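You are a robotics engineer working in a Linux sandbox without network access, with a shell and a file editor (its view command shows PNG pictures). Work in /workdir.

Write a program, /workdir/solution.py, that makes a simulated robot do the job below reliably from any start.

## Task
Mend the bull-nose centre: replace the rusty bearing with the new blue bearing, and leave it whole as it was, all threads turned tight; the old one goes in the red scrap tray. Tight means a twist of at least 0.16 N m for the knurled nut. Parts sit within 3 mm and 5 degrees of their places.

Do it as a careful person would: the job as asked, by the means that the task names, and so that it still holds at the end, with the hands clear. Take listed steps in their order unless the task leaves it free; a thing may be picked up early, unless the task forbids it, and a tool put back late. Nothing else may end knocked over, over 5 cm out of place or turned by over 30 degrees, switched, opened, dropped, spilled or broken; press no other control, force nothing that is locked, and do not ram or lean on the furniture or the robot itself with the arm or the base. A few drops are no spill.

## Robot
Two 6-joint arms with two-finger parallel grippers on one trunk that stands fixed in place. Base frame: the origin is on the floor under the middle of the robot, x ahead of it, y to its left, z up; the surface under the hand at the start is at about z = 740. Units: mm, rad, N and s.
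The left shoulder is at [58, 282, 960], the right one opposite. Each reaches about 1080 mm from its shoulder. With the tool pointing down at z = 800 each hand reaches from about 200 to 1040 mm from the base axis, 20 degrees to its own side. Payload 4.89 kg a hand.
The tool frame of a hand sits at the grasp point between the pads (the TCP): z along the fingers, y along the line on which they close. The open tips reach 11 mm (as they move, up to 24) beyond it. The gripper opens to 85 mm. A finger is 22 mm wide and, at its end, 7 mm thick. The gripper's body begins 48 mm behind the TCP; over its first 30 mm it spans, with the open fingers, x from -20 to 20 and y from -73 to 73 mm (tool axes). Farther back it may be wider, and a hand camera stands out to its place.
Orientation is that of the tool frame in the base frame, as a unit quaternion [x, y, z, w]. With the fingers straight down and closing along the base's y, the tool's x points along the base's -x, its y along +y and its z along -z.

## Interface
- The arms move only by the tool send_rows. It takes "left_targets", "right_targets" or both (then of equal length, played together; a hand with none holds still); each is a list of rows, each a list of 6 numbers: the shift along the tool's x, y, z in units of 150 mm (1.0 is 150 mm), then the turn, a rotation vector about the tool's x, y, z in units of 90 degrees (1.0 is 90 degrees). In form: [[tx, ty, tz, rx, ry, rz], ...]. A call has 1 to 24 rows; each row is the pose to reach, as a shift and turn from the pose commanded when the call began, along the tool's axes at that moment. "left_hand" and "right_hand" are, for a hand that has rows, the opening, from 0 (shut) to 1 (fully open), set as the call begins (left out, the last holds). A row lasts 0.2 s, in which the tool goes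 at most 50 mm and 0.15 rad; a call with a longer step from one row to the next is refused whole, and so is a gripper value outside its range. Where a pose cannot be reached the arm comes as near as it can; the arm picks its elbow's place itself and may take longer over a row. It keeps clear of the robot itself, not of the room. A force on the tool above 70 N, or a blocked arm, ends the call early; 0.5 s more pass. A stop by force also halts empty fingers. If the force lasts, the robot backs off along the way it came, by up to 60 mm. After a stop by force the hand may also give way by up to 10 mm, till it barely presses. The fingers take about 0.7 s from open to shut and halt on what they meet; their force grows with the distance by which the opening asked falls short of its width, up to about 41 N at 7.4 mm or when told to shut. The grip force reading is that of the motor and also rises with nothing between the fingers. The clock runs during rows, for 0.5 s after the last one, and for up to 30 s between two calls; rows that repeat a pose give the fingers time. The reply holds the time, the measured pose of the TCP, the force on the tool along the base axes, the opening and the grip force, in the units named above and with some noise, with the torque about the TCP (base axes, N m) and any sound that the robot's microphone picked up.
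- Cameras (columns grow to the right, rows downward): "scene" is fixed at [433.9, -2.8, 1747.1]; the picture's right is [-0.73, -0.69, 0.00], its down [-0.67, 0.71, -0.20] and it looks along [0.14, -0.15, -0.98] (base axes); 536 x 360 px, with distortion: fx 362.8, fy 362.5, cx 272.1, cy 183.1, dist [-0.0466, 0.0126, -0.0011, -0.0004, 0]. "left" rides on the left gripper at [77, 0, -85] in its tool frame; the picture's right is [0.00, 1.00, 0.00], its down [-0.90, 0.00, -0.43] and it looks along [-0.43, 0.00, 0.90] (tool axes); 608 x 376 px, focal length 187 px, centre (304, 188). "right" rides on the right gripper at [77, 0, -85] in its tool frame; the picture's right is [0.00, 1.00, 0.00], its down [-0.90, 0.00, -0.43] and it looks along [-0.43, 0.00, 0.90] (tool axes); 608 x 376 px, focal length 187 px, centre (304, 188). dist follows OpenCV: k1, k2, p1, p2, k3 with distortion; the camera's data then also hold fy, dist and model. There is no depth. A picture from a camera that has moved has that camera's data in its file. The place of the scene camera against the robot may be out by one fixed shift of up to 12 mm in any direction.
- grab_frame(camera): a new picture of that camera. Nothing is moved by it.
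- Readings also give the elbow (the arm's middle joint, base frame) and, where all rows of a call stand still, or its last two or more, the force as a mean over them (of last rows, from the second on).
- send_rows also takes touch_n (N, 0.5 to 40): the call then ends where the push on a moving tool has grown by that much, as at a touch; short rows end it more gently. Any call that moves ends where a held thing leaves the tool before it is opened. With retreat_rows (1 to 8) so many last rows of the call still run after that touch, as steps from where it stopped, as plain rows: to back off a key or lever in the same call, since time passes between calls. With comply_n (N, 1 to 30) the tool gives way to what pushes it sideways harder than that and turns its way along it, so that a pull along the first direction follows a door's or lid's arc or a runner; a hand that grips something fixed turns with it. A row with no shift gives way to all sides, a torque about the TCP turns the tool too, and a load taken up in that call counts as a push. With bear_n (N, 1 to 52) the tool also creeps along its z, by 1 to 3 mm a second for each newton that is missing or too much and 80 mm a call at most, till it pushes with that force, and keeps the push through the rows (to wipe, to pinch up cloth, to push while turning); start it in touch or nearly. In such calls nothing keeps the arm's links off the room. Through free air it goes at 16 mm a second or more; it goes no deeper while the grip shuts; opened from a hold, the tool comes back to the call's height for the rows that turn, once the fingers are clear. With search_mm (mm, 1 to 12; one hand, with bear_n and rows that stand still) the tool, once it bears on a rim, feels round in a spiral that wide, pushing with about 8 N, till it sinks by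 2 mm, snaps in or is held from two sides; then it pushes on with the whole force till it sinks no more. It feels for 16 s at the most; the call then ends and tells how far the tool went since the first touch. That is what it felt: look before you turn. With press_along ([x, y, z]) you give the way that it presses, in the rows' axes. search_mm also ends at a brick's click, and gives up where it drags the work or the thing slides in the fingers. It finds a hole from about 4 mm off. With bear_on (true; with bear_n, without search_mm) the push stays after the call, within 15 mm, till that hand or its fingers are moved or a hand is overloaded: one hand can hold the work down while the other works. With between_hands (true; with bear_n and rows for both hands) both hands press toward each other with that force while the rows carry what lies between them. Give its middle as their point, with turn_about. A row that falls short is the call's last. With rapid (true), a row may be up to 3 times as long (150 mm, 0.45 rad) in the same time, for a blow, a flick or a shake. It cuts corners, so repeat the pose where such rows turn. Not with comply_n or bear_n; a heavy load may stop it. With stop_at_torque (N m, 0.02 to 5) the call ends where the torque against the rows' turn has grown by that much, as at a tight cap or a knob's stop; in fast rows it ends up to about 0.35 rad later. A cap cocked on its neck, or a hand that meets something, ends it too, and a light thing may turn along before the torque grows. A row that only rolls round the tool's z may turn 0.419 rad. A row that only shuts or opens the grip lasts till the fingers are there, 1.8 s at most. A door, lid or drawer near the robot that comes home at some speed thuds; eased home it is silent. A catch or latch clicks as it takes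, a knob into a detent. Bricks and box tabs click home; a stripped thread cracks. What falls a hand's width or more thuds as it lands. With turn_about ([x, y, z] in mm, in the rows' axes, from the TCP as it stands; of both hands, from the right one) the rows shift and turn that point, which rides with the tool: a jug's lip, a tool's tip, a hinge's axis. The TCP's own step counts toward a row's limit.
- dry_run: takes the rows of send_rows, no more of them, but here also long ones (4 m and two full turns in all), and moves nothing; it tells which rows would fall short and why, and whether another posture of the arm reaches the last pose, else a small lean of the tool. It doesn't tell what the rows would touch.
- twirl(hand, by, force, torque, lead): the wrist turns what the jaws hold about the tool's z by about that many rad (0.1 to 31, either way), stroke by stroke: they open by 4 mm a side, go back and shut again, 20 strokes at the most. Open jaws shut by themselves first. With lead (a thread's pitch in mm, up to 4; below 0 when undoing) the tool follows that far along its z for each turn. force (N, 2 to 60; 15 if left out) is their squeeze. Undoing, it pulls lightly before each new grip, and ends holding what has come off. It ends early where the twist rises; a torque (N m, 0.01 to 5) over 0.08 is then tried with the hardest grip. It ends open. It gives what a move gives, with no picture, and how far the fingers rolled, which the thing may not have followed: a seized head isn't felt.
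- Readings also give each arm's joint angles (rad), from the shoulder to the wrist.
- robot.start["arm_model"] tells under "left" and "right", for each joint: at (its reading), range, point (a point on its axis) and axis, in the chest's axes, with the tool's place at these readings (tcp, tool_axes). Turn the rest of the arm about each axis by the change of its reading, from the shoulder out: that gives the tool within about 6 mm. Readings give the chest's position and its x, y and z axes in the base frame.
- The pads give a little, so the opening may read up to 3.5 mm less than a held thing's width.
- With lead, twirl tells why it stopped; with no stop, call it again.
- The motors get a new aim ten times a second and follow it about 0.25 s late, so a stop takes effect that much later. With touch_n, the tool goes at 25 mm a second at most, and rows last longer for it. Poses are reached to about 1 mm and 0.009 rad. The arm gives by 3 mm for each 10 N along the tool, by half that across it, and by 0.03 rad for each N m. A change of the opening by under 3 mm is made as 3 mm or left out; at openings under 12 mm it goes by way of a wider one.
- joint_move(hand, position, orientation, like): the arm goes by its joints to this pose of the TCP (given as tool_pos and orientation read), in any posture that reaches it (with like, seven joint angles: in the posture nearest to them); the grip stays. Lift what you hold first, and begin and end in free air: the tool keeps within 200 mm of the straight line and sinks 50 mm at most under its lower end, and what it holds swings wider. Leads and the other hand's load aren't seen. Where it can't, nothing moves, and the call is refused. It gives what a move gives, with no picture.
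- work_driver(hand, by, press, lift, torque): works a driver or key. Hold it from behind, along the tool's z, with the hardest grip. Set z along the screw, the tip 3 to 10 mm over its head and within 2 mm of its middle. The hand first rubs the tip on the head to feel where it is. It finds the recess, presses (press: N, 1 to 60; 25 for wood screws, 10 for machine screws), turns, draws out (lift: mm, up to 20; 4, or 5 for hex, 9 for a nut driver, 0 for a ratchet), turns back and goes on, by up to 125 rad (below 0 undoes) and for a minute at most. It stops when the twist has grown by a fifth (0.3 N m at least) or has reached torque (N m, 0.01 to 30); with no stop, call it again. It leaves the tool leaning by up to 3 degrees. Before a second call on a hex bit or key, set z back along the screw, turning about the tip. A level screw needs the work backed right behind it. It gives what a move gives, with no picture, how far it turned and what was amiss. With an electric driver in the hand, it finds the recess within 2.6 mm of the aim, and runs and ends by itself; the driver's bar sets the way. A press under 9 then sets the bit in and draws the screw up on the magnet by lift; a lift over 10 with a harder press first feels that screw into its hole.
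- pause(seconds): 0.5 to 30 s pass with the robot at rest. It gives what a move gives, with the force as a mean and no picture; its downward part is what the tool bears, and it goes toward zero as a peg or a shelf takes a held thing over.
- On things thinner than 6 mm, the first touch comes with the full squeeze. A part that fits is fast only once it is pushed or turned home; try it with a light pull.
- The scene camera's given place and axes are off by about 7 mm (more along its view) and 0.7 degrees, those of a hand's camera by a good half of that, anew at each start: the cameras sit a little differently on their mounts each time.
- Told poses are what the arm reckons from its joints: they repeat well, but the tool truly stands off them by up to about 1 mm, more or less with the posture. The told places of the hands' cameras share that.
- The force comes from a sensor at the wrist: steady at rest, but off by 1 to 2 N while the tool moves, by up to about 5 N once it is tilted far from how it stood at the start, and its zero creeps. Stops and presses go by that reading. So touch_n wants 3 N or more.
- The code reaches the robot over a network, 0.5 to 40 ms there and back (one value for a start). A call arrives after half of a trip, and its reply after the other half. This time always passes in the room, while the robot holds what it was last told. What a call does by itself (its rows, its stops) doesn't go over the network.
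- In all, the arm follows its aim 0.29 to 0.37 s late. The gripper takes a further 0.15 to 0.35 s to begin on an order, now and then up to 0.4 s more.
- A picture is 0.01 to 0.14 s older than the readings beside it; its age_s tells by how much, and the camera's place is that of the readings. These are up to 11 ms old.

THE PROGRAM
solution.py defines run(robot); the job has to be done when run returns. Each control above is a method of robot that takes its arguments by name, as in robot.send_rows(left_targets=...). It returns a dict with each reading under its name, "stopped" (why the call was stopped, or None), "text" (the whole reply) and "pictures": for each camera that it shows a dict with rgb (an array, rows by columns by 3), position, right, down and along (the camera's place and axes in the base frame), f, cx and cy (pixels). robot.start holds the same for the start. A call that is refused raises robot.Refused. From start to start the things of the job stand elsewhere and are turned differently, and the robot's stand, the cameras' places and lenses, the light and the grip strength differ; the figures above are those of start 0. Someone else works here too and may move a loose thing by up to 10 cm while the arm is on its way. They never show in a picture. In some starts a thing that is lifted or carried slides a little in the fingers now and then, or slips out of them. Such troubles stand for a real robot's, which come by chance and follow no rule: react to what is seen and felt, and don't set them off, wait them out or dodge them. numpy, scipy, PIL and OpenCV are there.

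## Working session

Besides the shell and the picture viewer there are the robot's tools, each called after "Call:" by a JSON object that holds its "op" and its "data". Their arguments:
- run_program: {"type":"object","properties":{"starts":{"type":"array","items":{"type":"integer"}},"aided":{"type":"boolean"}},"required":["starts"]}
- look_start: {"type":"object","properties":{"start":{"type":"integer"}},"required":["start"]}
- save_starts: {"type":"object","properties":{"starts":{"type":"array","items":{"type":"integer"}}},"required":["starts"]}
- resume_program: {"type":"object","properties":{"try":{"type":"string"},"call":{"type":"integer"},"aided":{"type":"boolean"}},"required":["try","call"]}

Start 0 reads:
time: 0.0
left_tool_pos: [549.3, 278.2, 1169.8]
left_orientation: [-0.001, 1.0, 0.0, 0.0]
left_contact_force: [0.0, 0.0, 0.0]
left_moment: [0.0, 0.0, 0.0]
left_width: 85.3
left_finger_force: 0.0
left_joint angles: [0.016, 0.002, 0.0, 1.501, 1.503, 1.571, 0.017]
left_elbow: [60.1, 412.9, 1385.2]
right_tool_pos: [690.9, -321.2, 1063.0]
right_orientation: [0.0, 1.0, 0.0, 0.0]
right_contact_force: [0.0, 0.0, 0.0]
right_moment: [0.0, 0.0, 0.0]
right_width: 85.3
right_finger_force: 0.0
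right_joint angles: [-0.056, 0.326, 0.0, 1.391, 1.719, 1.571, -0.056]
right_elbow: [196.8, -420.9, 1363.0]
chest position: [-0.1, -0.1, 960.0]
chest axes: [[1.0, 0.0004, 0.0], [-0.0004, 1.0, 0.0], [0.0, 0.0, 1.0]]
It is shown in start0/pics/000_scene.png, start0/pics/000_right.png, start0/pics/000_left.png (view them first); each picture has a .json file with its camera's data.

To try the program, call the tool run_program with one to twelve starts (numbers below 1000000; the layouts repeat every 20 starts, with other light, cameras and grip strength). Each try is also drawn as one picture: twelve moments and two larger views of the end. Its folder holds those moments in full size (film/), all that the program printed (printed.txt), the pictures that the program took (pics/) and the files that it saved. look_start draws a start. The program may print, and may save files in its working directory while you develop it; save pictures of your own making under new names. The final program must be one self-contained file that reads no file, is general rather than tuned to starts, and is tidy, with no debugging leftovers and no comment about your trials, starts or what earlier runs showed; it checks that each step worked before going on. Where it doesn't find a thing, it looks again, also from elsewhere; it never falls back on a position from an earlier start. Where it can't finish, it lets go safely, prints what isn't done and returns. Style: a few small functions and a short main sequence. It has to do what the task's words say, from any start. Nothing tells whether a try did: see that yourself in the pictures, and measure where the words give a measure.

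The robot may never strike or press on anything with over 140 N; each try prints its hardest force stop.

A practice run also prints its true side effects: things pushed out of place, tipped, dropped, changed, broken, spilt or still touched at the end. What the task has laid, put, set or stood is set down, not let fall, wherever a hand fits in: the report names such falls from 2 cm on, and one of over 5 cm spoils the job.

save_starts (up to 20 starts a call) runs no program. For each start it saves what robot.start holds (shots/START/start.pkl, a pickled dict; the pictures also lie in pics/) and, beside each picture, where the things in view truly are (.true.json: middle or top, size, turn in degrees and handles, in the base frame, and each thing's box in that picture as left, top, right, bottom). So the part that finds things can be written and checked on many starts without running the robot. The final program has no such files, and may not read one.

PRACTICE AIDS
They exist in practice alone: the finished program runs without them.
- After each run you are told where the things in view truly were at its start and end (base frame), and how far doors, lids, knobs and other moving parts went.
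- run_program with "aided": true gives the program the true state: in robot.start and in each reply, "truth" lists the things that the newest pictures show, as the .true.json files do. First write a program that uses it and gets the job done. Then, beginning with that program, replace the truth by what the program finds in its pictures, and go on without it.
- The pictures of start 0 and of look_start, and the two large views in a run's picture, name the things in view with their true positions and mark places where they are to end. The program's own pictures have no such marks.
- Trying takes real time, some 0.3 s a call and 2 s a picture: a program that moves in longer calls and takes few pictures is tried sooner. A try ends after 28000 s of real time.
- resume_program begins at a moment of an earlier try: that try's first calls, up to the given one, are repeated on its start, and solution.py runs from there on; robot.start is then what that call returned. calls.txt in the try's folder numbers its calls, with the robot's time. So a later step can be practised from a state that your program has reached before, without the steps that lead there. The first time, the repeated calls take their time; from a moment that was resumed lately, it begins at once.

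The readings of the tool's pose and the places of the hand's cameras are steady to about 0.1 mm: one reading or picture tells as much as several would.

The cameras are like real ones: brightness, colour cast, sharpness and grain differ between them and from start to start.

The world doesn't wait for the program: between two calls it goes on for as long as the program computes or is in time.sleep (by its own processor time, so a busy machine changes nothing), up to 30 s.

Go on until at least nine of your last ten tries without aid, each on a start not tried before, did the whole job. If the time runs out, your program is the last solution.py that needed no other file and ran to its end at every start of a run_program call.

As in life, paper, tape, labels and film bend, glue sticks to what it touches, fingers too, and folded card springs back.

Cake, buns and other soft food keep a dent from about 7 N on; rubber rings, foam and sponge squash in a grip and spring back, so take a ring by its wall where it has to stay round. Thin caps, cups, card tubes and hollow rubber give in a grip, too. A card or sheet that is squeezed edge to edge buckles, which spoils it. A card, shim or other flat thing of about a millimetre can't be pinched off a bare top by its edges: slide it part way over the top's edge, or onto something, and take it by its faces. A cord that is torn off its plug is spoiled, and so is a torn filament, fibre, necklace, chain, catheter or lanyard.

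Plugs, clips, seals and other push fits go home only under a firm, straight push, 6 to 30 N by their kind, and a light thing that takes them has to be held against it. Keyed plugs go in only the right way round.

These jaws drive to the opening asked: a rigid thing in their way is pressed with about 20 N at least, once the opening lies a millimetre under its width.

```bash
cd /workdir; ls -laR . | head -50; cat start0/pics/*.json; nproc; free -g
```

```text
.:
total 16
drwxr-xr-x  4 agent agent 4096 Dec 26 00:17 .
drwxr-xr-x 22 root  root  4096 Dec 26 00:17 ..
drwxr-xr-x  2 agent agent 4096 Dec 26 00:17 pics
drwxr-xr-x  3 agent agent 4096 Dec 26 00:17 start0

./pics:
total 8
drwxr-xr-x 2 agent agent 4096 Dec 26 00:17 .
drwxr-xr-x 4 agent agent 4096 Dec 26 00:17 ..

./start0:
total 12
drwxr-xr-x 3 agent agent 4096 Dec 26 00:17 .
drwxr-xr-x 4 agent agent 4096 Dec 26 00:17 ..
drwxr-xr-x 2 agent agent 4096 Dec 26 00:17 pics

./start0/pics:
total 920
drwxr-xr-x 2 agent agent   4096 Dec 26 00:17 .
drwxr-xr-x 3 agent agent   4096 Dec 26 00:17 ..
-rw-r--r-- 1 agent agent    189 Jan  1  1970 000_left.json
-rw-r--r-- 1 agent agent 331165 Jan  1  1970 000_left.png
-rw-r--r-- 1 agent agent    194 Jan  1  1970 000_right.json
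-rw-r--r-- 1 agent agent 292867 Jan  1  1970 000_right.png
-rw-r--r-- 1 agent agent    276 Jan  1  1970 000_scene.json
-rw-r--r-- 1 agent agent 292383 Jan  1  1970 000_scene.png
{"position": [471.2, 278.3, 1253.6], "right": [-0.0008, 1.0, 0.0008], "down": [0.9028, 0.0004, 0.43], "along": [0.43, 0.0011, -0.9028], "f": 187.0, "cx": 304.0, "cy": 188.0, "age_s": 0.043}{"position": [614.4, -320.8, 1148.4], "right": [0.0005, 1.0, 0.0004], "down": [0.9026, -0.0006, 0.4305], "along": [0.4305, 0.0001, -0.9026], "f": 187.0, "cx": 304.0, "cy": 188.0, "age_s": 0.026}{"position": [433.9, -2.8, 1747.1], "right": [-0.7273, -0.6864, 0.0], "down": [-0.6723, 0.7124, -0.2012], "along": [0.1381, -0.1463, -0.9796], "f": 362.8, "cx": 272.1, "cy": 183.1, "fy": 362.5, "dist": [-0.0466, 0.0126, -0.0011, -0.0004, 0], "model": "radial", "age_s": 0.054}2
               total        used        free      shared  buff/cache   available
Mem:               3           0           3           0           0           3
Swap:              0           0           0
```

View /workdir/start0/pics/000_scene.png

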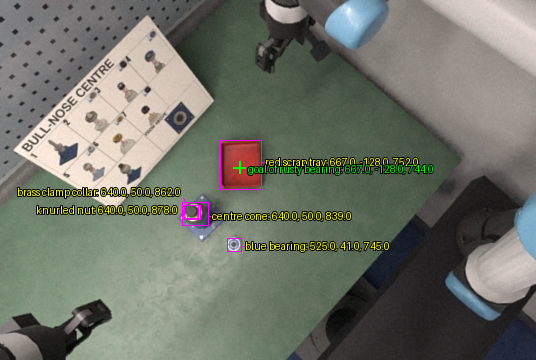

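View /workdir/start0/pics/000_right.png

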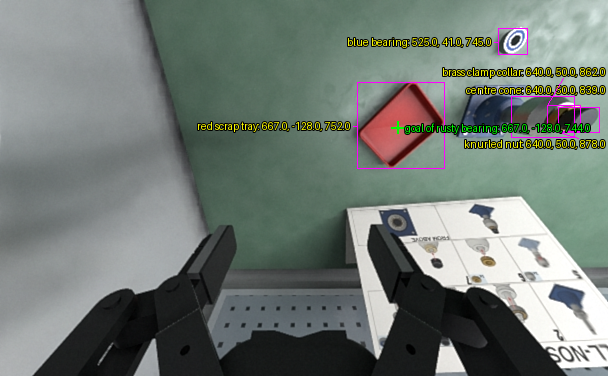

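View /workdir/start0/pics/000_left.png

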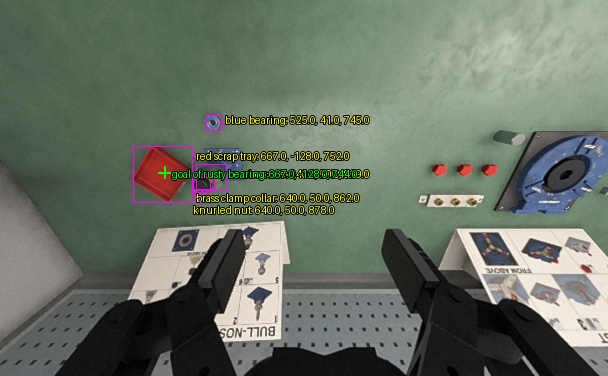

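Call:
{"op": "save_starts", "data": {"starts": [0,1,2,3,4,5,6,7,8,9,10,11,12,13,14,15,16,17,18,19]}}

```text
shots/0: start.pkl, pics/000_scene.true.json, pics/000_right.true.json, pics/000_left.true.json
shots/1: start.pkl, pics/000_scene.true.json, pics/000_right.true.json, pics/000_left.true.json
shots/2: start.pkl, pics/000_scene.true.json, pics/000_right.true.json, pics/000_left.true.json
shots/3: start.pkl, pics/000_scene.true.json, pics/000_right.true.json, pics/000_left.true.json
shots/4: start.pkl, pics/000_scene.true.json, pics/000_right.true.json, pics/000_left.true.json
shots/5: start.pkl, pics/000_scene.true.json, pics/000_right.true.json, pics/000_left.true.json
shots/6: start.pkl, pics/000_scene.true.json, pics/000_right.true.json, pics/000_left.true.json
shots/7: start.pkl, pics/000_scene.true.json, pics/000_right.true.json, pics/000_left.true.json
shots/8: start.pkl, pics/000_scene.true.json, pics/000_right.true.json, pics/000_left.true.json
shots/9: start.pkl, pics/000_scene.true.json, pics/000_right.true.json, pics/000_left.true.json
shots/10: start.pkl, pics/000_scene.true.json, pics/000_right.true.json, pics/000_left.true.json
shots/11: start.pkl, pics/000_scene.true.json, pics/000_right.true.json, pics/000_left.true.json
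shots/12: start.pkl, pics/000_scene.true.json, pics/000_right.true.json, pics/000_left.true.json
shots/13: start.pkl, pics/000_scene.true.json, pics/000_right.true.json, pics/000_left.true.json
shots/14: start.pkl, pics/000_scene.true.json, pics/000_right.true.json, pics/000_left.true.json
shots/15: start.pkl, pics/000_scene.true.json, pics/000_right.true.json, pics/000_left.true.json
shots/16: start.pkl, pics/000_scene.true.json, pics/000_right.true.json, pics/000_left.true.json
shots/17: start.pkl, pics/000_scene.true.json, pics/000_right.true.json, pics/000_left.true.json
shots/18: start.pkl, pics/000_scene.true.json, pics/000_right.true.json, pics/000_left.true.json
shots/19: start.pkl, pics/000_scene.true.json, pics/000_right.true.json, pics/000_left.true.json
```

```bash
cd /workdir; ls shots/0 shots/0/pics; cat shots/0/pics/000_scene.true.json; echo; python3 -c "
import pickle, numpy as np
d=pickle.load(open('shots/0/start.pkl','rb'))
def show(d,ind=0):
    for k,v in d.items():
        if isinstance(v,dict):
            print(' '*ind+k+':'); show(v,ind+2)
        elif isinstance(v,np.ndarray): print(' '*ind+k, v.shape)
        else: print(' '*ind+k, v)
show(d)
"; python3 -V; python3 -c "import cv2, scipy, numpy; print(cv2.__version__, scipy.__version__, numpy.__version__)"; pip list 2>/dev/null
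```

```text
shots/0:
pics
start.pkl

shots/0/pics:
000_left.json
000_left.png
000_left.true.json
000_right.json
000_right.png
000_right.true.json
000_scene.json
000_scene.png
000_scene.true.json
{"time_s": 0.0, "things": [{"name": "blue bearing", "centre": [525.0, 41.0, 745.0], "size": [35.0, 35.0, 11.0], "yaw": -58.0, "tilt": 0, "foot_top_z": [740.0, 751.0], "box": [227, 238, 241, 251]}, {"name": "centre cone", "centre": [640.0, 50.0, 839.0], "size": [58.0, 58.0, 39.0], "yaw": -90.0, "tilt": 0, "foot_top_z": [820.0, 859.0], "box": [182, 202, 208, 225]}, {"name": "brass clamp collar", "centre": [640.0, 50.0, 862.0], "size": [34.0, 34.0, 14.0], "yaw": -90.0, "tilt": 0, "foot_top_z": [855.0, 869.0], "box": [187, 205, 200, 219]}, {"name": "knurled nut", "centre": [640.0, 50.0, 878.0], "size": [30.0, 30.0, 17.0], "yaw": -90.0, "tilt": 0, "foot_top_z": [870.0, 887.0], "box": [184, 205, 198, 218]}, {"name": "centre scrap", "top": [667.0, -128.0, 744.0], "size": [124.0, 104.0], "yaw": 137.0}, {"name": "red scrap tray", "centre": [667.0, -128.0, 752.0], "size": [130.0, 110.0, 25.0], "yaw": 137.0, "tilt": 0, "foot_top_z": [740.0, 765.0], "box": [220, 140, 261, 189]}]}
stopped None
text time: 0.0
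left_tool_pos: [549.3, 278.2, 1169.8]
left_orientation: [-0.001, 1.0, 0.0, 0.0]
left_contact_force: [0.0, 0.0, 0.0]
left_moment: [0.0, 0.0, 0.0]
left_width: 85.3
left_finger_force: 0.0
left_joint angles: [0.016, 0.002, 0.0, 1.501, 1.503, 1.571, 0.017]
left_elbow: [60.1, 412.9, 1385.2]
right_tool_pos: [690.9, -321.2, 1063.0]
right_orientation: [0.0, 1.0, 0.0, 0.0]
right_contact_force: [0.0, 0.0, 0.0]
right_moment: [0.0, 0.0, 0.0]
right_width: 85.3
right_finger_force: 0.0
right_joint angles: [-0.056, 0.326, 0.0, 1.391, 1.719, 1.571, -0.056]
right_elbow: [196.8, -420.9, 1363.0]
chest position: [-0.1, -0.1, 960.0]
chest axes: [[1.0, 0.0004, 0.0], [-0.0004, 1.0, 0.0], [0.0, 0.0, 1.0]]
time 0.0
left_tool_pos [549.3, 278.2, 1169.8]
left_orientation [-0.001, 1.0, 0.0, 0.0]
left_contact_force [0.0, 0.0, 0.0]
left_moment [0.0, 0.0, 0.0]
left_width 85.3
left_finger_force 0.0
left_joint angles [0.016, 0.002, 0.0, 1.501, 1.503, 1.571, 0.017]
left_elbow [60.1, 412.9, 1385.2]
right_tool_pos [690.9, -321.2, 1063.0]
right_orientation [0.0, 1.0, 0.0, 0.0]
right_contact_force [0.0, 0.0, 0.0]
right_moment [0.0, 0.0, 0.0]
right_width 85.3
right_finger_force 0.0
right_joint angles [-0.056, 0.326, 0.0, 1.391, 1.719, 1.571, -0.056]
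right_elbow [196.8, -420.9, 1363.0]
chest position [-0.1, -0.1, 960.0]
chest axes [[1.0, 0.0004, 0.0], [-0.0004, 1.0, 0.0], [0.0, 0.0, 1.0]]
pictures:
  scene:
    position (3,)
    right (3,)
    down (3,)
    along (3,)
    f 362.8
    cx 272.1
    cy 183.1
    fy 362.5
    dist (5,)
    model radial
    age_s 0.054
    rgb (360, 536, 3)
  right:
    position (3,)
    right (3,)
    down (3,)
    along (3,)
    f 187.0
    cx 304.0
    cy 188.0
    age_s 0.026
    rgb (376, 608, 3)
  left:
    position (3,)
    right (3,)
    down (3,)
    along (3,)
    f 187.0
    cx 304.0
    cy 188.0
    age_s 0.043
    rgb (376, 608, 3)
arm_model:
  left:
    at [0.01658, 0.00157, 0.0, 1.50098, 1.50238, 1.57097, 0.01728]
    range [[-2.96706, 2.96706], [-1.65806, 1.95477], [0.0, 0.0], [0.03491, 2.86234], [-1.15192, 4.76475], [-2.96706, 2.96706], [-3.05433, 3.05433]]
    point [[60.0, 420.0, 0.0], [57.7, 282.0, 0.0], [57.7, 282.0, 0.0], [60.6, 413.0, 425.0], [451.6, 406.5, 451.7], [449.5, 279.5, 451.7], [549.5, 277.9, 351.7]]
    axis [[0.0, 0.0, -1.0], [0.0165, 0.9999, 0.0], [0.0, 0.0, 0.0], [0.0165, 0.9999, 0.0], [-0.0165, -0.9999, 0.0], [0.9999, -0.0165, -0.0002], [0.0002, -0.0002, 1.0]]
    slides [False, False, False, False, False, False, False]
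    tcp [549.4, 277.9, 209.7]
    tool_axes [[-1.0, -0.0007, 0.0002], [-0.0007, 1.0, 0.0002], [-0.0002, 0.0002, -1.0]]
  right:
    at [-0.05655, 0.32655, 0.0, 1.39173, 1.7188, 1.5708, -0.05637]
    range [[-2.96706, 2.96706], [-1.65806, 1.95477], [0.0, 0.0], [0.03491, 2.86234], [-1.15192, 4.76475], [-2.96706, 2.96706], [-3.05433, 3.05433]]
    point [[60.0, -420.0, 0.0], [67.8, -282.2, 0.0], [67.8, -282.2, 0.0], [196.5, -420.7, 402.5], [583.7, -442.7, 344.9], [590.8, -315.9, 344.9], [690.7, -321.5, 245.0]]
    axis [[0.0, 0.0, 1.0], [0.0566, 0.9984, 0.0], [0.0, 0.0, 0.0], [0.0566, 0.9984, 0.0], [-0.0566, -0.9984, 0.0], [-0.9984, 0.0566, -0.0005], [0.0005, 0.0001, -1.0]]
    slides [False, False, False, False, False, False, False]
    tcp [690.8, -321.5, 102.9]
    tool_axes [[-1.0, 0.0003, -0.0005], [0.0003, 1.0, 0.0001], [0.0005, 0.0001, -1.0]]
Python 3.13.15
4.12.0 1.16.1 2.3.5
```

```bash
cd /workdir; python3 -c "
import json,pickle
for s in range(20):
    d=pickle.load(open(f'shots/{s}/start.pkl','rb'))
    print('---',s, d['left_tool_pos'], d['right_tool_pos'], d['pictures']['scene']['position'], d['chest position'] if 'chest position' in d else '')
    seen={}
    for c in ['scene','left','right']:
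        t=json.load(open(f'shots/{s}/pics/000_{c}.true.json'))
        t=t if isinstance(t,list) else t.get('things',t)
        for x in t:
            seen.setdefault(x['name'],(x,[]))[1].append(c[0])
    for n,(x,c) in seen.items():
        print('  ',''.join(c),{k:v for k,v in x.items() if k!='box'})
"
```

```text
--- 0 [549.3, 278.2, 1169.8] [690.9, -321.2, 1063.0] [ 433.9   -2.8 1747.1] [-0.1, -0.1, 960.0]
   slr {'name': 'blue bearing', 'centre': [525.0, 41.0, 745.0], 'size': [35.0, 35.0, 11.0], 'yaw': -58.0, 'tilt': 0, 'foot_top_z': [740.0, 751.0]}
   slr {'name': 'centre cone', 'centre': [640.0, 50.0, 839.0], 'size': [58.0, 58.0, 39.0], 'yaw': -90.0, 'tilt': 0, 'foot_top_z': [820.0, 859.0]}
   slr {'name': 'brass clamp collar', 'centre': [640.0, 50.0, 862.0], 'size': [34.0, 34.0, 14.0], 'yaw': -90.0, 'tilt': 0, 'foot_top_z': [855.0, 869.0]}
   slr {'name': 'knurled nut', 'centre': [640.0, 50.0, 878.0], 'size': [30.0, 30.0, 17.0], 'yaw': -90.0, 'tilt': 0, 'foot_top_z': [870.0, 887.0]}
   slr {'name': 'centre scrap', 'top': [667.0, -128.0, 744.0], 'size': [124.0, 104.0], 'yaw': 137.0}
   slr {'name': 'red scrap tray', 'centre': [667.0, -128.0, 752.0], 'size': [130.0, 110.0, 25.0], 'yaw': 137.0, 'tilt': 0, 'foot_top_z': [740.0, 765.0]}
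--- 1 [600.4, 330.2, 1116.5] [682.3, -276.7, 1064.3] [ 396.4 -167.3 1734.3] [-0.1, 0.0, 960.0]
   slr {'name': 'blue bearing', 'centre': [662.0, 19.0, 745.0], 'size': [35.0, 35.0, 11.0], 'yaw': 162.0, 'tilt': 0, 'foot_top_z': [740.0, 751.0]}
   slr {'name': 'centre cone', 'centre': [740.0, 50.0, 839.0], 'size': [58.0, 58.0, 39.0], 'yaw': -90.0, 'tilt': 0, 'foot_top_z': [820.0, 859.0]}
   slr {'name': 'brass clamp collar', 'centre': [740.0, 50.0, 862.0], 'size': [34.0, 34.0, 14.0], 'yaw': -90.0, 'tilt': 0, 'foot_top_z': [855.0, 869.0]}
   slr {'name': 'knurled nut', 'centre': [740.0, 50.0, 878.0], 'size': [30.0, 30.0, 17.0], 'yaw': -90.0, 'tilt': 0, 'foot_top_z': [870.0, 887.0]}
   slr {'name': 'centre scrap', 'top': [758.0, -95.0, 744.0], 'size': [124.0, 104.0], 'yaw': -5.0}
   slr {'name': 'red scrap tray', 'centre': [758.0, -95.0, 752.0], 'size': [130.0, 110.0, 25.0], 'yaw': -5.0, 'tilt': 0, 'foot_top_z': [740.0, 765.0]}
--- 2 [605.7, 332.0, 1132.8] [504.4, -244.3, 1127.6] [ 410.   -42.8 1757.4] [0.1, 0.1, 960.0]
   slr {'name': 'blue bearing', 'centre': [604.0, 171.0, 745.0], 'size': [35.0, 35.0, 11.0], 'yaw': -31.0, 'tilt': 0, 'foot_top_z': [740.0, 751.0]}
   slr {'name': 'centre cone', 'centre': [640.0, 50.0, 839.0], 'size': [58.0, 58.0, 39.0], 'yaw': -90.0, 'tilt': 0, 'foot_top_z': [820.0, 859.0]}
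   slr {'name': 'brass clamp collar', 'centre': [640.0, 50.0, 862.0], 'size': [34.0, 34.0, 14.0], 'yaw': -90.0, 'tilt': 0, 'foot_top_z': [855.0, 869.0]}
   slr {'name': 'knurled nut', 'centre': [640.0, 50.0, 878.0], 'size': [30.0, 30.0, 17.0], 'yaw': -90.0, 'tilt': 0, 'foot_top_z': [870.0, 887.0]}
   slr {'name': 'centre scrap', 'top': [661.0, -175.0, 744.0], 'size': [124.0, 104.0], 'yaw': -66.0}
   slr {'name': 'red scrap tray', 'centre': [661.0, -175.0, 752.0], 'size': [130.0, 110.0, 25.0], 'yaw': -66.0, 'tilt': 0, 'foot_top_z': [740.0, 765.0]}
--- 3 [571.4, 163.9, 1070.7] [611.9, -434.3, 1168.7] [ 156.   546.6 1095.9] [-0.0, 0.1, 960.0]
   slr {'name': 'blue bearing', 'centre': [609.0, -71.0, 745.0], 'size': [35.0, 35.0, 11.0], 'yaw': 6.0, 'tilt': 0, 'foot_top_z': [740.0, 751.0]}
   slr {'name': 'centre cone', 'centre': [690.0, 0.0, 839.0], 'size': [58.0, 58.0, 39.0], 'yaw': -90.0, 'tilt': 0, 'foot_top_z': [820.0, 859.0]}
   slr {'name': 'brass clamp collar', 'centre': [690.0, 0.0, 862.0], 'size': [34.0, 34.0, 14.0], 'yaw': -90.0, 'tilt': 0, 'foot_top_z': [855.0, 869.0]}
   slr {'name': 'knurled nut', 'centre': [690.0, 0.0, 878.0], 'size': [30.0, 30.0, 17.0], 'yaw': -90.0, 'tilt': 0, 'foot_top_z': [870.0, 887.0]}
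   slr {'name': 'centre scrap', 'top': [561.0, -267.0, 744.0], 'size': [124.0, 104.0], 'yaw': -126.0}
--- 4 [600.6, 298.8, 1080.8] [601.3, -214.1, 1081.1] [ 388.7   83.  1747. ] [0.2, 0.0, 960.2]
   slr {'name': 'blue bearing', 'centre': [664.0, -35.0, 745.0], 'size': [35.0, 35.0, 11.0], 'yaw': -100.0, 'tilt': 0, 'foot_top_z': [740.0, 751.0]}
   slr {'name': 'centre cone', 'centre': [840.0, 50.0, 839.0], 'size': [58.0, 58.0, 39.0], 'yaw': -90.0, 'tilt': 0, 'foot_top_z': [820.0, 859.0]}
   slr {'name': 'brass clamp collar', 'centre': [840.0, 50.0, 862.0], 'size': [34.0, 34.0, 14.0], 'yaw': -90.0, 'tilt': 0, 'foot_top_z': [855.0, 869.0]}
   slr {'name': 'knurled nut', 'centre': [840.0, 50.0, 878.0], 'size': [30.0, 30.0, 17.0], 'yaw': -90.0, 'tilt': 0, 'foot_top_z': [870.0, 887.0]}
   slr {'name': 'centre scrap', 'top': [899.0, -159.0, 744.0], 'size': [124.0, 104.0], 'yaw': -100.0}
--- 5 [574.7, 158.5, 1098.5] [585.0, -374.0, 1170.8] [ 450.6  -74.1 1745.7] [0.1, 0.1, 959.9]
   slr {'name': 'blue bearing', 'centre': [640.0, 28.0, 745.0], 'size': [35.0, 35.0, 11.0], 'yaw': 7.0, 'tilt': 0, 'foot_top_z': [740.0, 751.0]}
   slr {'name': 'centre cone', 'centre': [740.0, 0.0, 839.0], 'size': [58.0, 58.0, 39.0], 'yaw': -90.0, 'tilt': 0, 'foot_top_z': [820.0, 859.0]}
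   slr {'name': 'brass clamp collar', 'centre': [740.0, 0.0, 862.0], 'size': [34.0, 34.0, 14.0], 'yaw': -90.0, 'tilt': 0, 'foot_top_z': [855.0, 869.0]}
   slr {'name': 'knurled nut', 'centre': [740.0, 0.0, 878.0], 'size': [30.0, 30.0, 17.0], 'yaw': -90.0, 'tilt': 0, 'foot_top_z': [870.0, 887.0]}
   slr {'name': 'centre scrap', 'top': [594.0, -216.0, 744.0], 'size': [124.0, 104.0], 'yaw': 9.0}
--- 6 [616.3, 250.9, 1070.6] [538.9, -263.1, 1130.8] [ 370.4   32.6 1760.4] [-0.0, 0.2, 960.1]
   slr {'name': 'blue bearing', 'centre': [828.0, 51.0, 745.0], 'size': [35.0, 35.0, 11.0], 'yaw': -160.0, 'tilt': 0, 'foot_top_z': [740.0, 751.0]}
   slr {'name': 'centre cone', 'centre': [740.0, 50.0, 839.0], 'size': [58.0, 58.0, 39.0], 'yaw': -90.0, 'tilt': 0, 'foot_top_z': [820.0, 859.0]}
   slr {'name': 'brass clamp collar', 'centre': [740.0, 50.0, 862.0], 'size': [34.0, 34.0, 14.0], 'yaw': -90.0, 'tilt': 0, 'foot_top_z': [855.0, 869.0]}
   slr {'name': 'knurled nut', 'centre': [740.0, 50.0, 878.0], 'size': [30.0, 30.0, 17.0], 'yaw': -90.0, 'tilt': 0, 'foot_top_z': [870.0, 887.0]}
   slr {'name': 'centre scrap', 'top': [508.0, -86.0, 744.0], 'size': [124.0, 104.0], 'yaw': 64.0}
   slr {'name': 'red scrap tray', 'centre': [508.0, -86.0, 752.0], 'size': [130.0, 110.0, 25.0], 'yaw': 64.0, 'tilt': 0, 'foot_top_z': [740.0, 765.0]}
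--- 7 [656.2, 289.7, 1074.8] [549.3, -337.2, 1164.8] [ 155.   964.5 1543.2] [0.0, -0.1, 959.9]
   slr {'name': 'blue bearing', 'centre': [710.0, -75.0, 745.0], 'size': [35.0, 35.0, 11.0], 'yaw': -72.0, 'tilt': 0, 'foot_top_z': [740.0, 751.0]}
   slr {'name': 'centre cone', 'centre': [690.0, 50.0, 839.0], 'size': [58.0, 58.0, 39.0], 'yaw': -90.0, 'tilt': 0, 'foot_top_z': [820.0, 859.0]}
   slr {'name': 'brass clamp collar', 'centre': [690.0, 50.0, 862.0], 'size': [34.0, 34.0, 14.0], 'yaw': -90.0, 'tilt': 0, 'foot_top_z': [855.0, 869.0]}
   slr {'name': 'knurled nut', 'centre': [690.0, 50.0, 878.0], 'size': [30.0, 30.0, 17.0], 'yaw': -90.0, 'tilt': 0, 'foot_top_z': [870.0, 887.0]}
   slr {'name': 'centre scrap', 'top': [608.0, -192.0, 744.0], 'size': [124.0, 104.0], 'yaw': -90.0}
   slr {'name': 'leaflet', 'centre': [943.0, 138.0, 873.0], 'size': [420.0, 193.0, 265.0], 'yaw': -107.0, 'tilt': 0, 'foot_top_z': [740.0, 1005.0]}
   slr {'name': 'red scrap tray', 'centre': [608.0, -192.0, 752.0], 'size': [130.0, 110.0, 25.0], 'yaw': -90.0, 'tilt': 0, 'foot_top_z': [740.0, 765.0]}
--- 8 [568.7, 312.1, 1108.0] [514.3, -222.4, 1139.2] [ 267.5  -81.7 1702.1] [0.1, -0.0, 960.1]
   slr {'name': 'blue bearing', 'centre': [538.0, 72.0, 745.0], 'size': [35.0, 35.0, 11.0], 'yaw': -81.0, 'tilt': 0, 'foot_top_z': [740.0, 751.0]}
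   slr {'name': 'centre cone', 'centre': [640.0, 50.0, 839.0], 'size': [58.0, 58.0, 39.0], 'yaw': -90.0, 'tilt': 0, 'foot_top_z': [820.0, 859.0]}
   slr {'name': 'brass clamp collar', 'centre': [640.0, 50.0, 862.0], 'size': [34.0, 34.0, 14.0], 'yaw': -90.0, 'tilt': 0, 'foot_top_z': [855.0, 869.0]}
   slr {'name': 'knurled nut', 'centre': [640.0, 50.0, 878.0], 'size': [30.0, 30.0, 17.0], 'yaw': -90.0, 'tilt': 0, 'foot_top_z': [870.0, 887.0]}
   slr {'name': 'centre scrap', 'top': [660.0, -144.0, 744.0], 'size': [124.0, 104.0], 'yaw': -96.0}
   slr {'name': 'red scrap tray', 'centre': [660.0, -144.0, 752.0], 'size': [130.0, 110.0, 25.0], 'yaw': -96.0, 'tilt': 0, 'foot_top_z': [740.0, 765.0]}
   slr {'name': 'leaflet', 'centre': [882.0, 156.0, 873.0], 'size': [420.0, 193.0, 265.0], 'yaw': -77.0, 'tilt': 0, 'foot_top_z': [740.0, 1005.0]}
--- 9 [588.7, 244.1, 1087.3] [626.2, -243.3, 1103.8] [ 284.2  -30.4 2021.7] [0.0, 0.1, 959.9]
   slr {'name': 'blue bearing', 'centre': [695.0, -80.0, 745.0], 'size': [35.0, 35.0, 11.0], 'yaw': -141.0, 'tilt': 0, 'foot_top_z': [740.0, 751.0]}
   slr {'name': 'centre cone', 'centre': [690.0, 50.0, 839.0], 'size': [58.0, 58.0, 39.0], 'yaw': -90.0, 'tilt': 0, 'foot_top_z': [820.0, 859.0]}
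   slr {'name': 'brass clamp collar', 'centre': [690.0, 50.0, 862.0], 'size': [34.0, 34.0, 14.0], 'yaw': -90.0, 'tilt': 0, 'foot_top_z': [855.0, 869.0]}
   slr {'name': 'knurled nut', 'centre': [690.0, 50.0, 878.0], 'size': [30.0, 30.0, 17.0], 'yaw': -90.0, 'tilt': 0, 'foot_top_z': [870.0, 887.0]}
   slr {'name': 'centre scrap', 'top': [653.0, -185.0, 744.0], 'size': [124.0, 104.0], 'yaw': 179.0}
   slr {'name': 'red scrap tray', 'centre': [653.0, -185.0, 752.0], 'size': [130.0, 110.0, 25.0], 'yaw': 179.0, 'tilt': 0, 'foot_top_z': [740.0, 765.0]}
--- 10 [517.3, 215.8, 1148.8] [551.5, -275.2, 1139.6] [ 406.4 -167.8 1739.4] [0.1, 0.0, 960.1]
   slr {'name': 'blue bearing', 'centre': [860.0, 36.0, 745.0], 'size': [35.0, 35.0, 11.0], 'yaw': -100.0, 'tilt': 0, 'foot_top_z': [740.0, 751.0]}
   slr {'name': 'centre cone', 'centre': [740.0, 0.0, 839.0], 'size': [58.0, 58.0, 39.0], 'yaw': -90.0, 'tilt': 0, 'foot_top_z': [820.0, 859.0]}
   slr {'name': 'brass clamp collar', 'centre': [740.0, 0.0, 862.0], 'size': [34.0, 34.0, 14.0], 'yaw': -90.0, 'tilt': 0, 'foot_top_z': [855.0, 869.0]}
   slr {'name': 'knurled nut', 'centre': [740.0, 0.0, 878.0], 'size': [30.0, 30.0, 17.0], 'yaw': -90.0, 'tilt': 0, 'foot_top_z': [870.0, 887.0]}
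   slr {'name': 'centre scrap', 'top': [673.0, -161.0, 744.0], 'size': [124.0, 104.0], 'yaw': -124.0}
   slr {'name': 'red scrap tray', 'centre': [673.0, -161.0, 752.0], 'size': [130.0, 110.0, 25.0], 'yaw': -124.0, 'tilt': 0, 'foot_top_z': [740.0, 765.0]}
--- 11 [542.9, 139.5, 1076.7] [506.6, -239.9, 1078.8] [ 568.2 -190.7 1712.5] [0.0, -0.2, 960.1]
   slr {'name': 'blue bearing', 'centre': [664.0, -141.0, 745.0], 'size': [35.0, 35.0, 11.0], 'yaw': -25.0, 'tilt': 0, 'foot_top_z': [740.0, 751.0]}
   slr {'name': 'centre cone', 'centre': [740.0, 0.0, 839.0], 'size': [58.0, 58.0, 39.0], 'yaw': -90.0, 'tilt': 0, 'foot_top_z': [820.0, 859.0]}
   slr {'name': 'brass clamp collar', 'centre': [740.0, 0.0, 862.0], 'size': [34.0, 34.0, 14.0], 'yaw': -90.0, 'tilt': 0, 'foot_top_z': [855.0, 869.0]}
   slr {'name': 'knurled nut', 'centre': [740.0, 0.0, 878.0], 'size': [30.0, 30.0, 17.0], 'yaw': -90.0, 'tilt': 0, 'foot_top_z': [870.0, 887.0]}
   slr {'name': 'centre scrap', 'top': [792.0, -126.0, 744.0], 'size': [124.0, 104.0], 'yaw': 30.0}
--- 12 [541.4, 145.1, 1069.1] [592.9, -370.7, 1148.7] [ 387.8  -99.4 1755.6] [-0.1, 0.1, 960.0]
   slr {'name': 'blue bearing', 'centre': [585.0, -111.0, 745.0], 'size': [35.0, 35.0, 11.0], 'yaw': -91.0, 'tilt': 0, 'foot_top_z': [740.0, 751.0]}
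   slr {'name': 'centre cone', 'centre': [690.0, -50.0, 839.0], 'size': [58.0, 58.0, 39.0], 'yaw': -90.0, 'tilt': 0, 'foot_top_z': [820.0, 859.0]}
   slr {'name': 'brass clamp collar', 'centre': [690.0, -50.0, 862.0], 'size': [34.0, 34.0, 14.0], 'yaw': -90.0, 'tilt': 0, 'foot_top_z': [855.0, 869.0]}
   slr {'name': 'knurled nut', 'centre': [690.0, -50.0, 878.0], 'size': [30.0, 30.0, 17.0], 'yaw': -90.0, 'tilt': 0, 'foot_top_z': [870.0, 887.0]}
   slr {'name': 'centre scrap', 'top': [648.0, -351.0, 744.0], 'size': [124.0, 104.0], 'yaw': -95.0}
   slr {'name': 'red scrap tray', 'centre': [648.0, -351.0, 752.0], 'size': [130.0, 110.0, 25.0], 'yaw': -95.0, 'tilt': 0, 'foot_top_z': [740.0, 765.0]}
--- 13 [533.6, 171.4, 1105.5] [594.9, -316.4, 1078.6] [ 338.8    3.6 1739.6] [0.1, -0.0, 960.1]
   slr {'name': 'blue bearing', 'centre': [598.0, -44.0, 745.0], 'size': [35.0, 35.0, 11.0], 'yaw': 16.0, 'tilt': 0, 'foot_top_z': [740.0, 751.0]}
   slr {'name': 'centre cone', 'centre': [740.0, 50.0, 839.0], 'size': [58.0, 58.0, 39.0], 'yaw': -90.0, 'tilt': 0, 'foot_top_z': [820.0, 859.0]}
   slr {'name': 'brass clamp collar', 'centre': [740.0, 50.0, 862.0], 'size': [34.0, 34.0, 14.0], 'yaw': -90.0, 'tilt': 0, 'foot_top_z': [855.0, 869.0]}
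   slr {'name': 'knurled nut', 'centre': [740.0, 50.0, 878.0], 'size': [30.0, 30.0, 17.0], 'yaw': -90.0, 'tilt': 0, 'foot_top_z': [870.0, 887.0]}
   slr {'name': 'centre scrap', 'top': [682.0, -179.0, 744.0], 'size': [124.0, 104.0], 'yaw': -90.0}
   slr {'name': 'red scrap tray', 'centre': [682.0, -179.0, 752.0], 'size': [130.0, 110.0, 25.0], 'yaw': -90.0, 'tilt': 0, 'foot_top_z': [740.0, 765.0]}
--- 14 [523.8, 199.3, 1129.3] [523.2, -199.6, 1095.7] [ 601.  -110.8 1777.5] [0.2, -0.0, 960.0]
   slr {'name': 'blue bearing', 'centre': [670.0, -87.0, 745.0], 'size': [35.0, 35.0, 11.0], 'yaw': -108.0, 'tilt': 0, 'foot_top_z': [740.0, 751.0]}
   slr {'name': 'centre cone', 'centre': [840.0, 50.0, 839.0], 'size': [58.0, 58.0, 39.0], 'yaw': -90.0, 'tilt': 0, 'foot_top_z': [820.0, 859.0]}
   slr {'name': 'brass clamp collar', 'centre': [840.0, 50.0, 862.0], 'size': [34.0, 34.0, 14.0], 'yaw': -90.0, 'tilt': 0, 'foot_top_z': [855.0, 869.0]}
   slr {'name': 'knurled nut', 'centre': [840.0, 50.0, 878.0], 'size': [30.0, 30.0, 17.0], 'yaw': -90.0, 'tilt': 0, 'foot_top_z': [870.0, 887.0]}
   slr {'name': 'centre scrap', 'top': [882.0, -168.0, 744.0], 'size': [124.0, 104.0], 'yaw': -70.0}
--- 15 [563.6, 220.6, 1131.3] [659.6, -338.2, 1087.1] [ 182.4 -212.6 2099.2] [-0.1, -0.1, 960.0]
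   slr {'name': 'blue bearing', 'centre': [488.0, 0.0, 745.0], 'size': [35.0, 35.0, 11.0], 'yaw': 103.0, 'tilt': 0, 'foot_top_z': [740.0, 751.0]}
   slr {'name': 'centre cone', 'centre': [640.0, 50.0, 839.0], 'size': [58.0, 58.0, 39.0], 'yaw': -90.0, 'tilt': 0, 'foot_top_z': [820.0, 859.0]}
   slr {'name': 'brass clamp collar', 'centre': [640.0, 50.0, 862.0], 'size': [34.0, 34.0, 14.0], 'yaw': -90.0, 'tilt': 0, 'foot_top_z': [855.0, 869.0]}
   slr {'name': 'knurled nut', 'centre': [640.0, 50.0, 878.0], 'size': [30.0, 30.0, 17.0], 'yaw': -90.0, 'tilt': 0, 'foot_top_z': [870.0, 887.0]}
   slr {'name': 'centre scrap', 'top': [527.0, -236.0, 744.0], 'size': [124.0, 104.0], 'yaw': -77.0}
   slr {'name': 'red scrap tray', 'centre': [527.0, -236.0, 752.0], 'size': [130.0, 110.0, 25.0], 'yaw': -77.0, 'tilt': 0, 'foot_top_z': [740.0, 765.0]}
--- 16 [533.6, 169.1, 1093.9] [449.2, -334.4, 1158.5] [ 538.9 -548.9 1638.8] [0.2, 0.0, 960.1]
   slr {'name': 'blue bearing', 'centre': [806.0, -147.0, 745.0], 'size': [35.0, 35.0, 11.0], 'yaw': 138.0, 'tilt': 0, 'foot_top_z': [740.0, 751.0]}
   slr {'name': 'centre cone', 'centre': [740.0, -50.0, 839.0], 'size': [58.0, 58.0, 39.0], 'yaw': -90.0, 'tilt': 0, 'foot_top_z': [820.0, 859.0]}
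   slr {'name': 'brass clamp collar', 'centre': [740.0, -50.0, 862.0], 'size': [34.0, 34.0, 14.0], 'yaw': -90.0, 'tilt': 0, 'foot_top_z': [855.0, 869.0]}
   slr {'name': 'knurled nut', 'centre': [740.0, -50.0, 878.0], 'size': [30.0, 30.0, 17.0], 'yaw': -90.0, 'tilt': 0, 'foot_top_z': [870.0, 887.0]}
   slr {'name': 'centre scrap', 'top': [866.0, -284.0, 744.0], 'size': [124.0, 104.0], 'yaw': -91.0}
--- 17 [572.5, 172.7, 1096.1] [601.0, -326.0, 1159.9] [ 232.7 -109.4 1772.1] [-0.1, -0.0, 960.1]
   slr {'name': 'blue bearing', 'centre': [720.0, -86.0, 745.0], 'size': [35.0, 35.0, 11.0], 'yaw': 97.0, 'tilt': 0, 'foot_top_z': [740.0, 751.0]}
   slr {'name': 'centre cone', 'centre': [640.0, 50.0, 839.0], 'size': [58.0, 58.0, 39.0], 'yaw': -90.0, 'tilt': 0, 'foot_top_z': [820.0, 859.0]}
   slr {'name': 'brass clamp collar', 'centre': [640.0, 50.0, 862.0], 'size': [34.0, 34.0, 14.0], 'yaw': -90.0, 'tilt': 0, 'foot_top_z': [855.0, 869.0]}
   slr {'name': 'knurled nut', 'centre': [640.0, 50.0, 878.0], 'size': [30.0, 30.0, 17.0], 'yaw': -90.0, 'tilt': 0, 'foot_top_z': [870.0, 887.0]}
   slr {'name': 'centre scrap', 'top': [515.0, -153.0, 744.0], 'size': [124.0, 104.0], 'yaw': -100.0}
   slr {'name': 'leaflet', 'centre': [894.0, 104.0, 873.0], 'size': [420.0, 193.0, 265.0], 'yaw': -94.0, 'tilt': 0, 'foot_top_z': [740.0, 1005.0]}
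--- 18 [541.8, 141.6, 1157.4] [630.5, -275.4, 1092.7] [ 324.3 -182.5 1709.8] [-0.0, 0.2, 959.9]
   slr {'name': 'blue bearing', 'centre': [766.0, 0.0, 745.0], 'size': [35.0, 35.0, 11.0], 'yaw': -65.0, 'tilt': 0, 'foot_top_z': [740.0, 751.0]}
   slr {'name': 'centre cone', 'centre': [640.0, 0.0, 839.0], 'size': [58.0, 58.0, 39.0], 'yaw': -90.0, 'tilt': 0, 'foot_top_z': [820.0, 859.0]}
   slr {'name': 'brass clamp collar', 'centre': [640.0, 0.0, 862.0], 'size': [34.0, 34.0, 14.0], 'yaw': -90.0, 'tilt': 0, 'foot_top_z': [855.0, 869.0]}
   slr {'name': 'knurled nut', 'centre': [640.0, 0.0, 878.0], 'size': [30.0, 30.0, 17.0], 'yaw': -90.0, 'tilt': 0, 'foot_top_z': [870.0, 887.0]}
   slr {'name': 'centre scrap', 'top': [644.0, -251.0, 744.0], 'size': [124.0, 104.0], 'yaw': -123.0}
   slr {'name': 'red scrap tray', 'centre': [644.0, -251.0, 752.0], 'size': [130.0, 110.0, 25.0], 'yaw': -123.0, 'tilt': 0, 'foot_top_z': [740.0, 765.0]}
--- 19 [532.1, 176.1, 1146.8] [583.4, -332.4, 1075.4] [-217.7  999.6 1870.2] [-0.0, 0.1, 959.9]
   slr {'name': 'blue bearing', 'centre': [573.0, -85.0, 745.0], 'size': [35.0, 35.0, 11.0], 'yaw': 152.0, 'tilt': 0, 'foot_top_z': [740.0, 751.0]}
   slr {'name': 'centre cone', 'centre': [640.0, 50.0, 839.0], 'size': [58.0, 58.0, 39.0], 'yaw': -90.0, 'tilt': 0, 'foot_top_z': [820.0, 859.0]}
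   slr {'name': 'brass clamp collar', 'centre': [640.0, 50.0, 862.0], 'size': [34.0, 34.0, 14.0], 'yaw': -90.0, 'tilt': 0, 'foot_top_z': [855.0, 869.0]}
   slr {'name': 'knurled nut', 'centre': [640.0, 50.0, 878.0], 'size': [30.0, 30.0, 17.0], 'yaw': -90.0, 'tilt': 0, 'foot_top_z': [870.0, 887.0]}
   slr {'name': 'centre scrap', 'top': [679.0, -280.0, 744.0], 'size': [124.0, 104.0], 'yaw': -91.0}
   slr {'name': 'red scrap tray', 'centre': [679.0, -280.0, 752.0], 'size': [130.0, 110.0, 25.0], 'yaw': -91.0, 'tilt': 0, 'foot_top_z': [740.0, 765.0]}
```

```bash
cd /workdir; mkdir -p dev; cat > dev/mont.py <<'E'
import cv2, numpy as np, sys
def mont(files, cols, out, scale=1.0, labels=None):
    ims=[cv2.imread(f) if isinstance(f,str) else f for f in files]
    h=max(i.shape[0] for i in ims); w=max(i.shape[1] for i in ims)
    rows=(len(ims)+cols-1)//cols
    M=np.zeros((rows*h,cols*w,3),np.uint8)
    for k,i in enumerate(ims):
        i=i.copy()
        if labels: cv2.putText(i,str(labels[k]),(4,16),0,0.5,(0,255,255),1)
        M[(k//cols)*h:(k//cols)*h+i.shape[0],(k%cols)*w:(k%cols)*w+i.shape[1]]=i
    if scale!=1: M=cv2.resize(M,None,fx=scale,fy=scale,interpolation=cv2.INTER_AREA if scale<1 else cv2.INTER_CUBIC)
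    cv2.imwrite(out,M)
E
cd dev; python3 -c "
from mont import *
mont([f'../shots/{s}/pics/000_scene.png' for s in range(0,9)],3,'m1.png',labels=list(range(9)))
mont([f'../shots/{s}/pics/000_scene.png' for s in range(9,20)],3,'m2.png',labels=list(range(9,20)))
"
```

```text
(no output)
```

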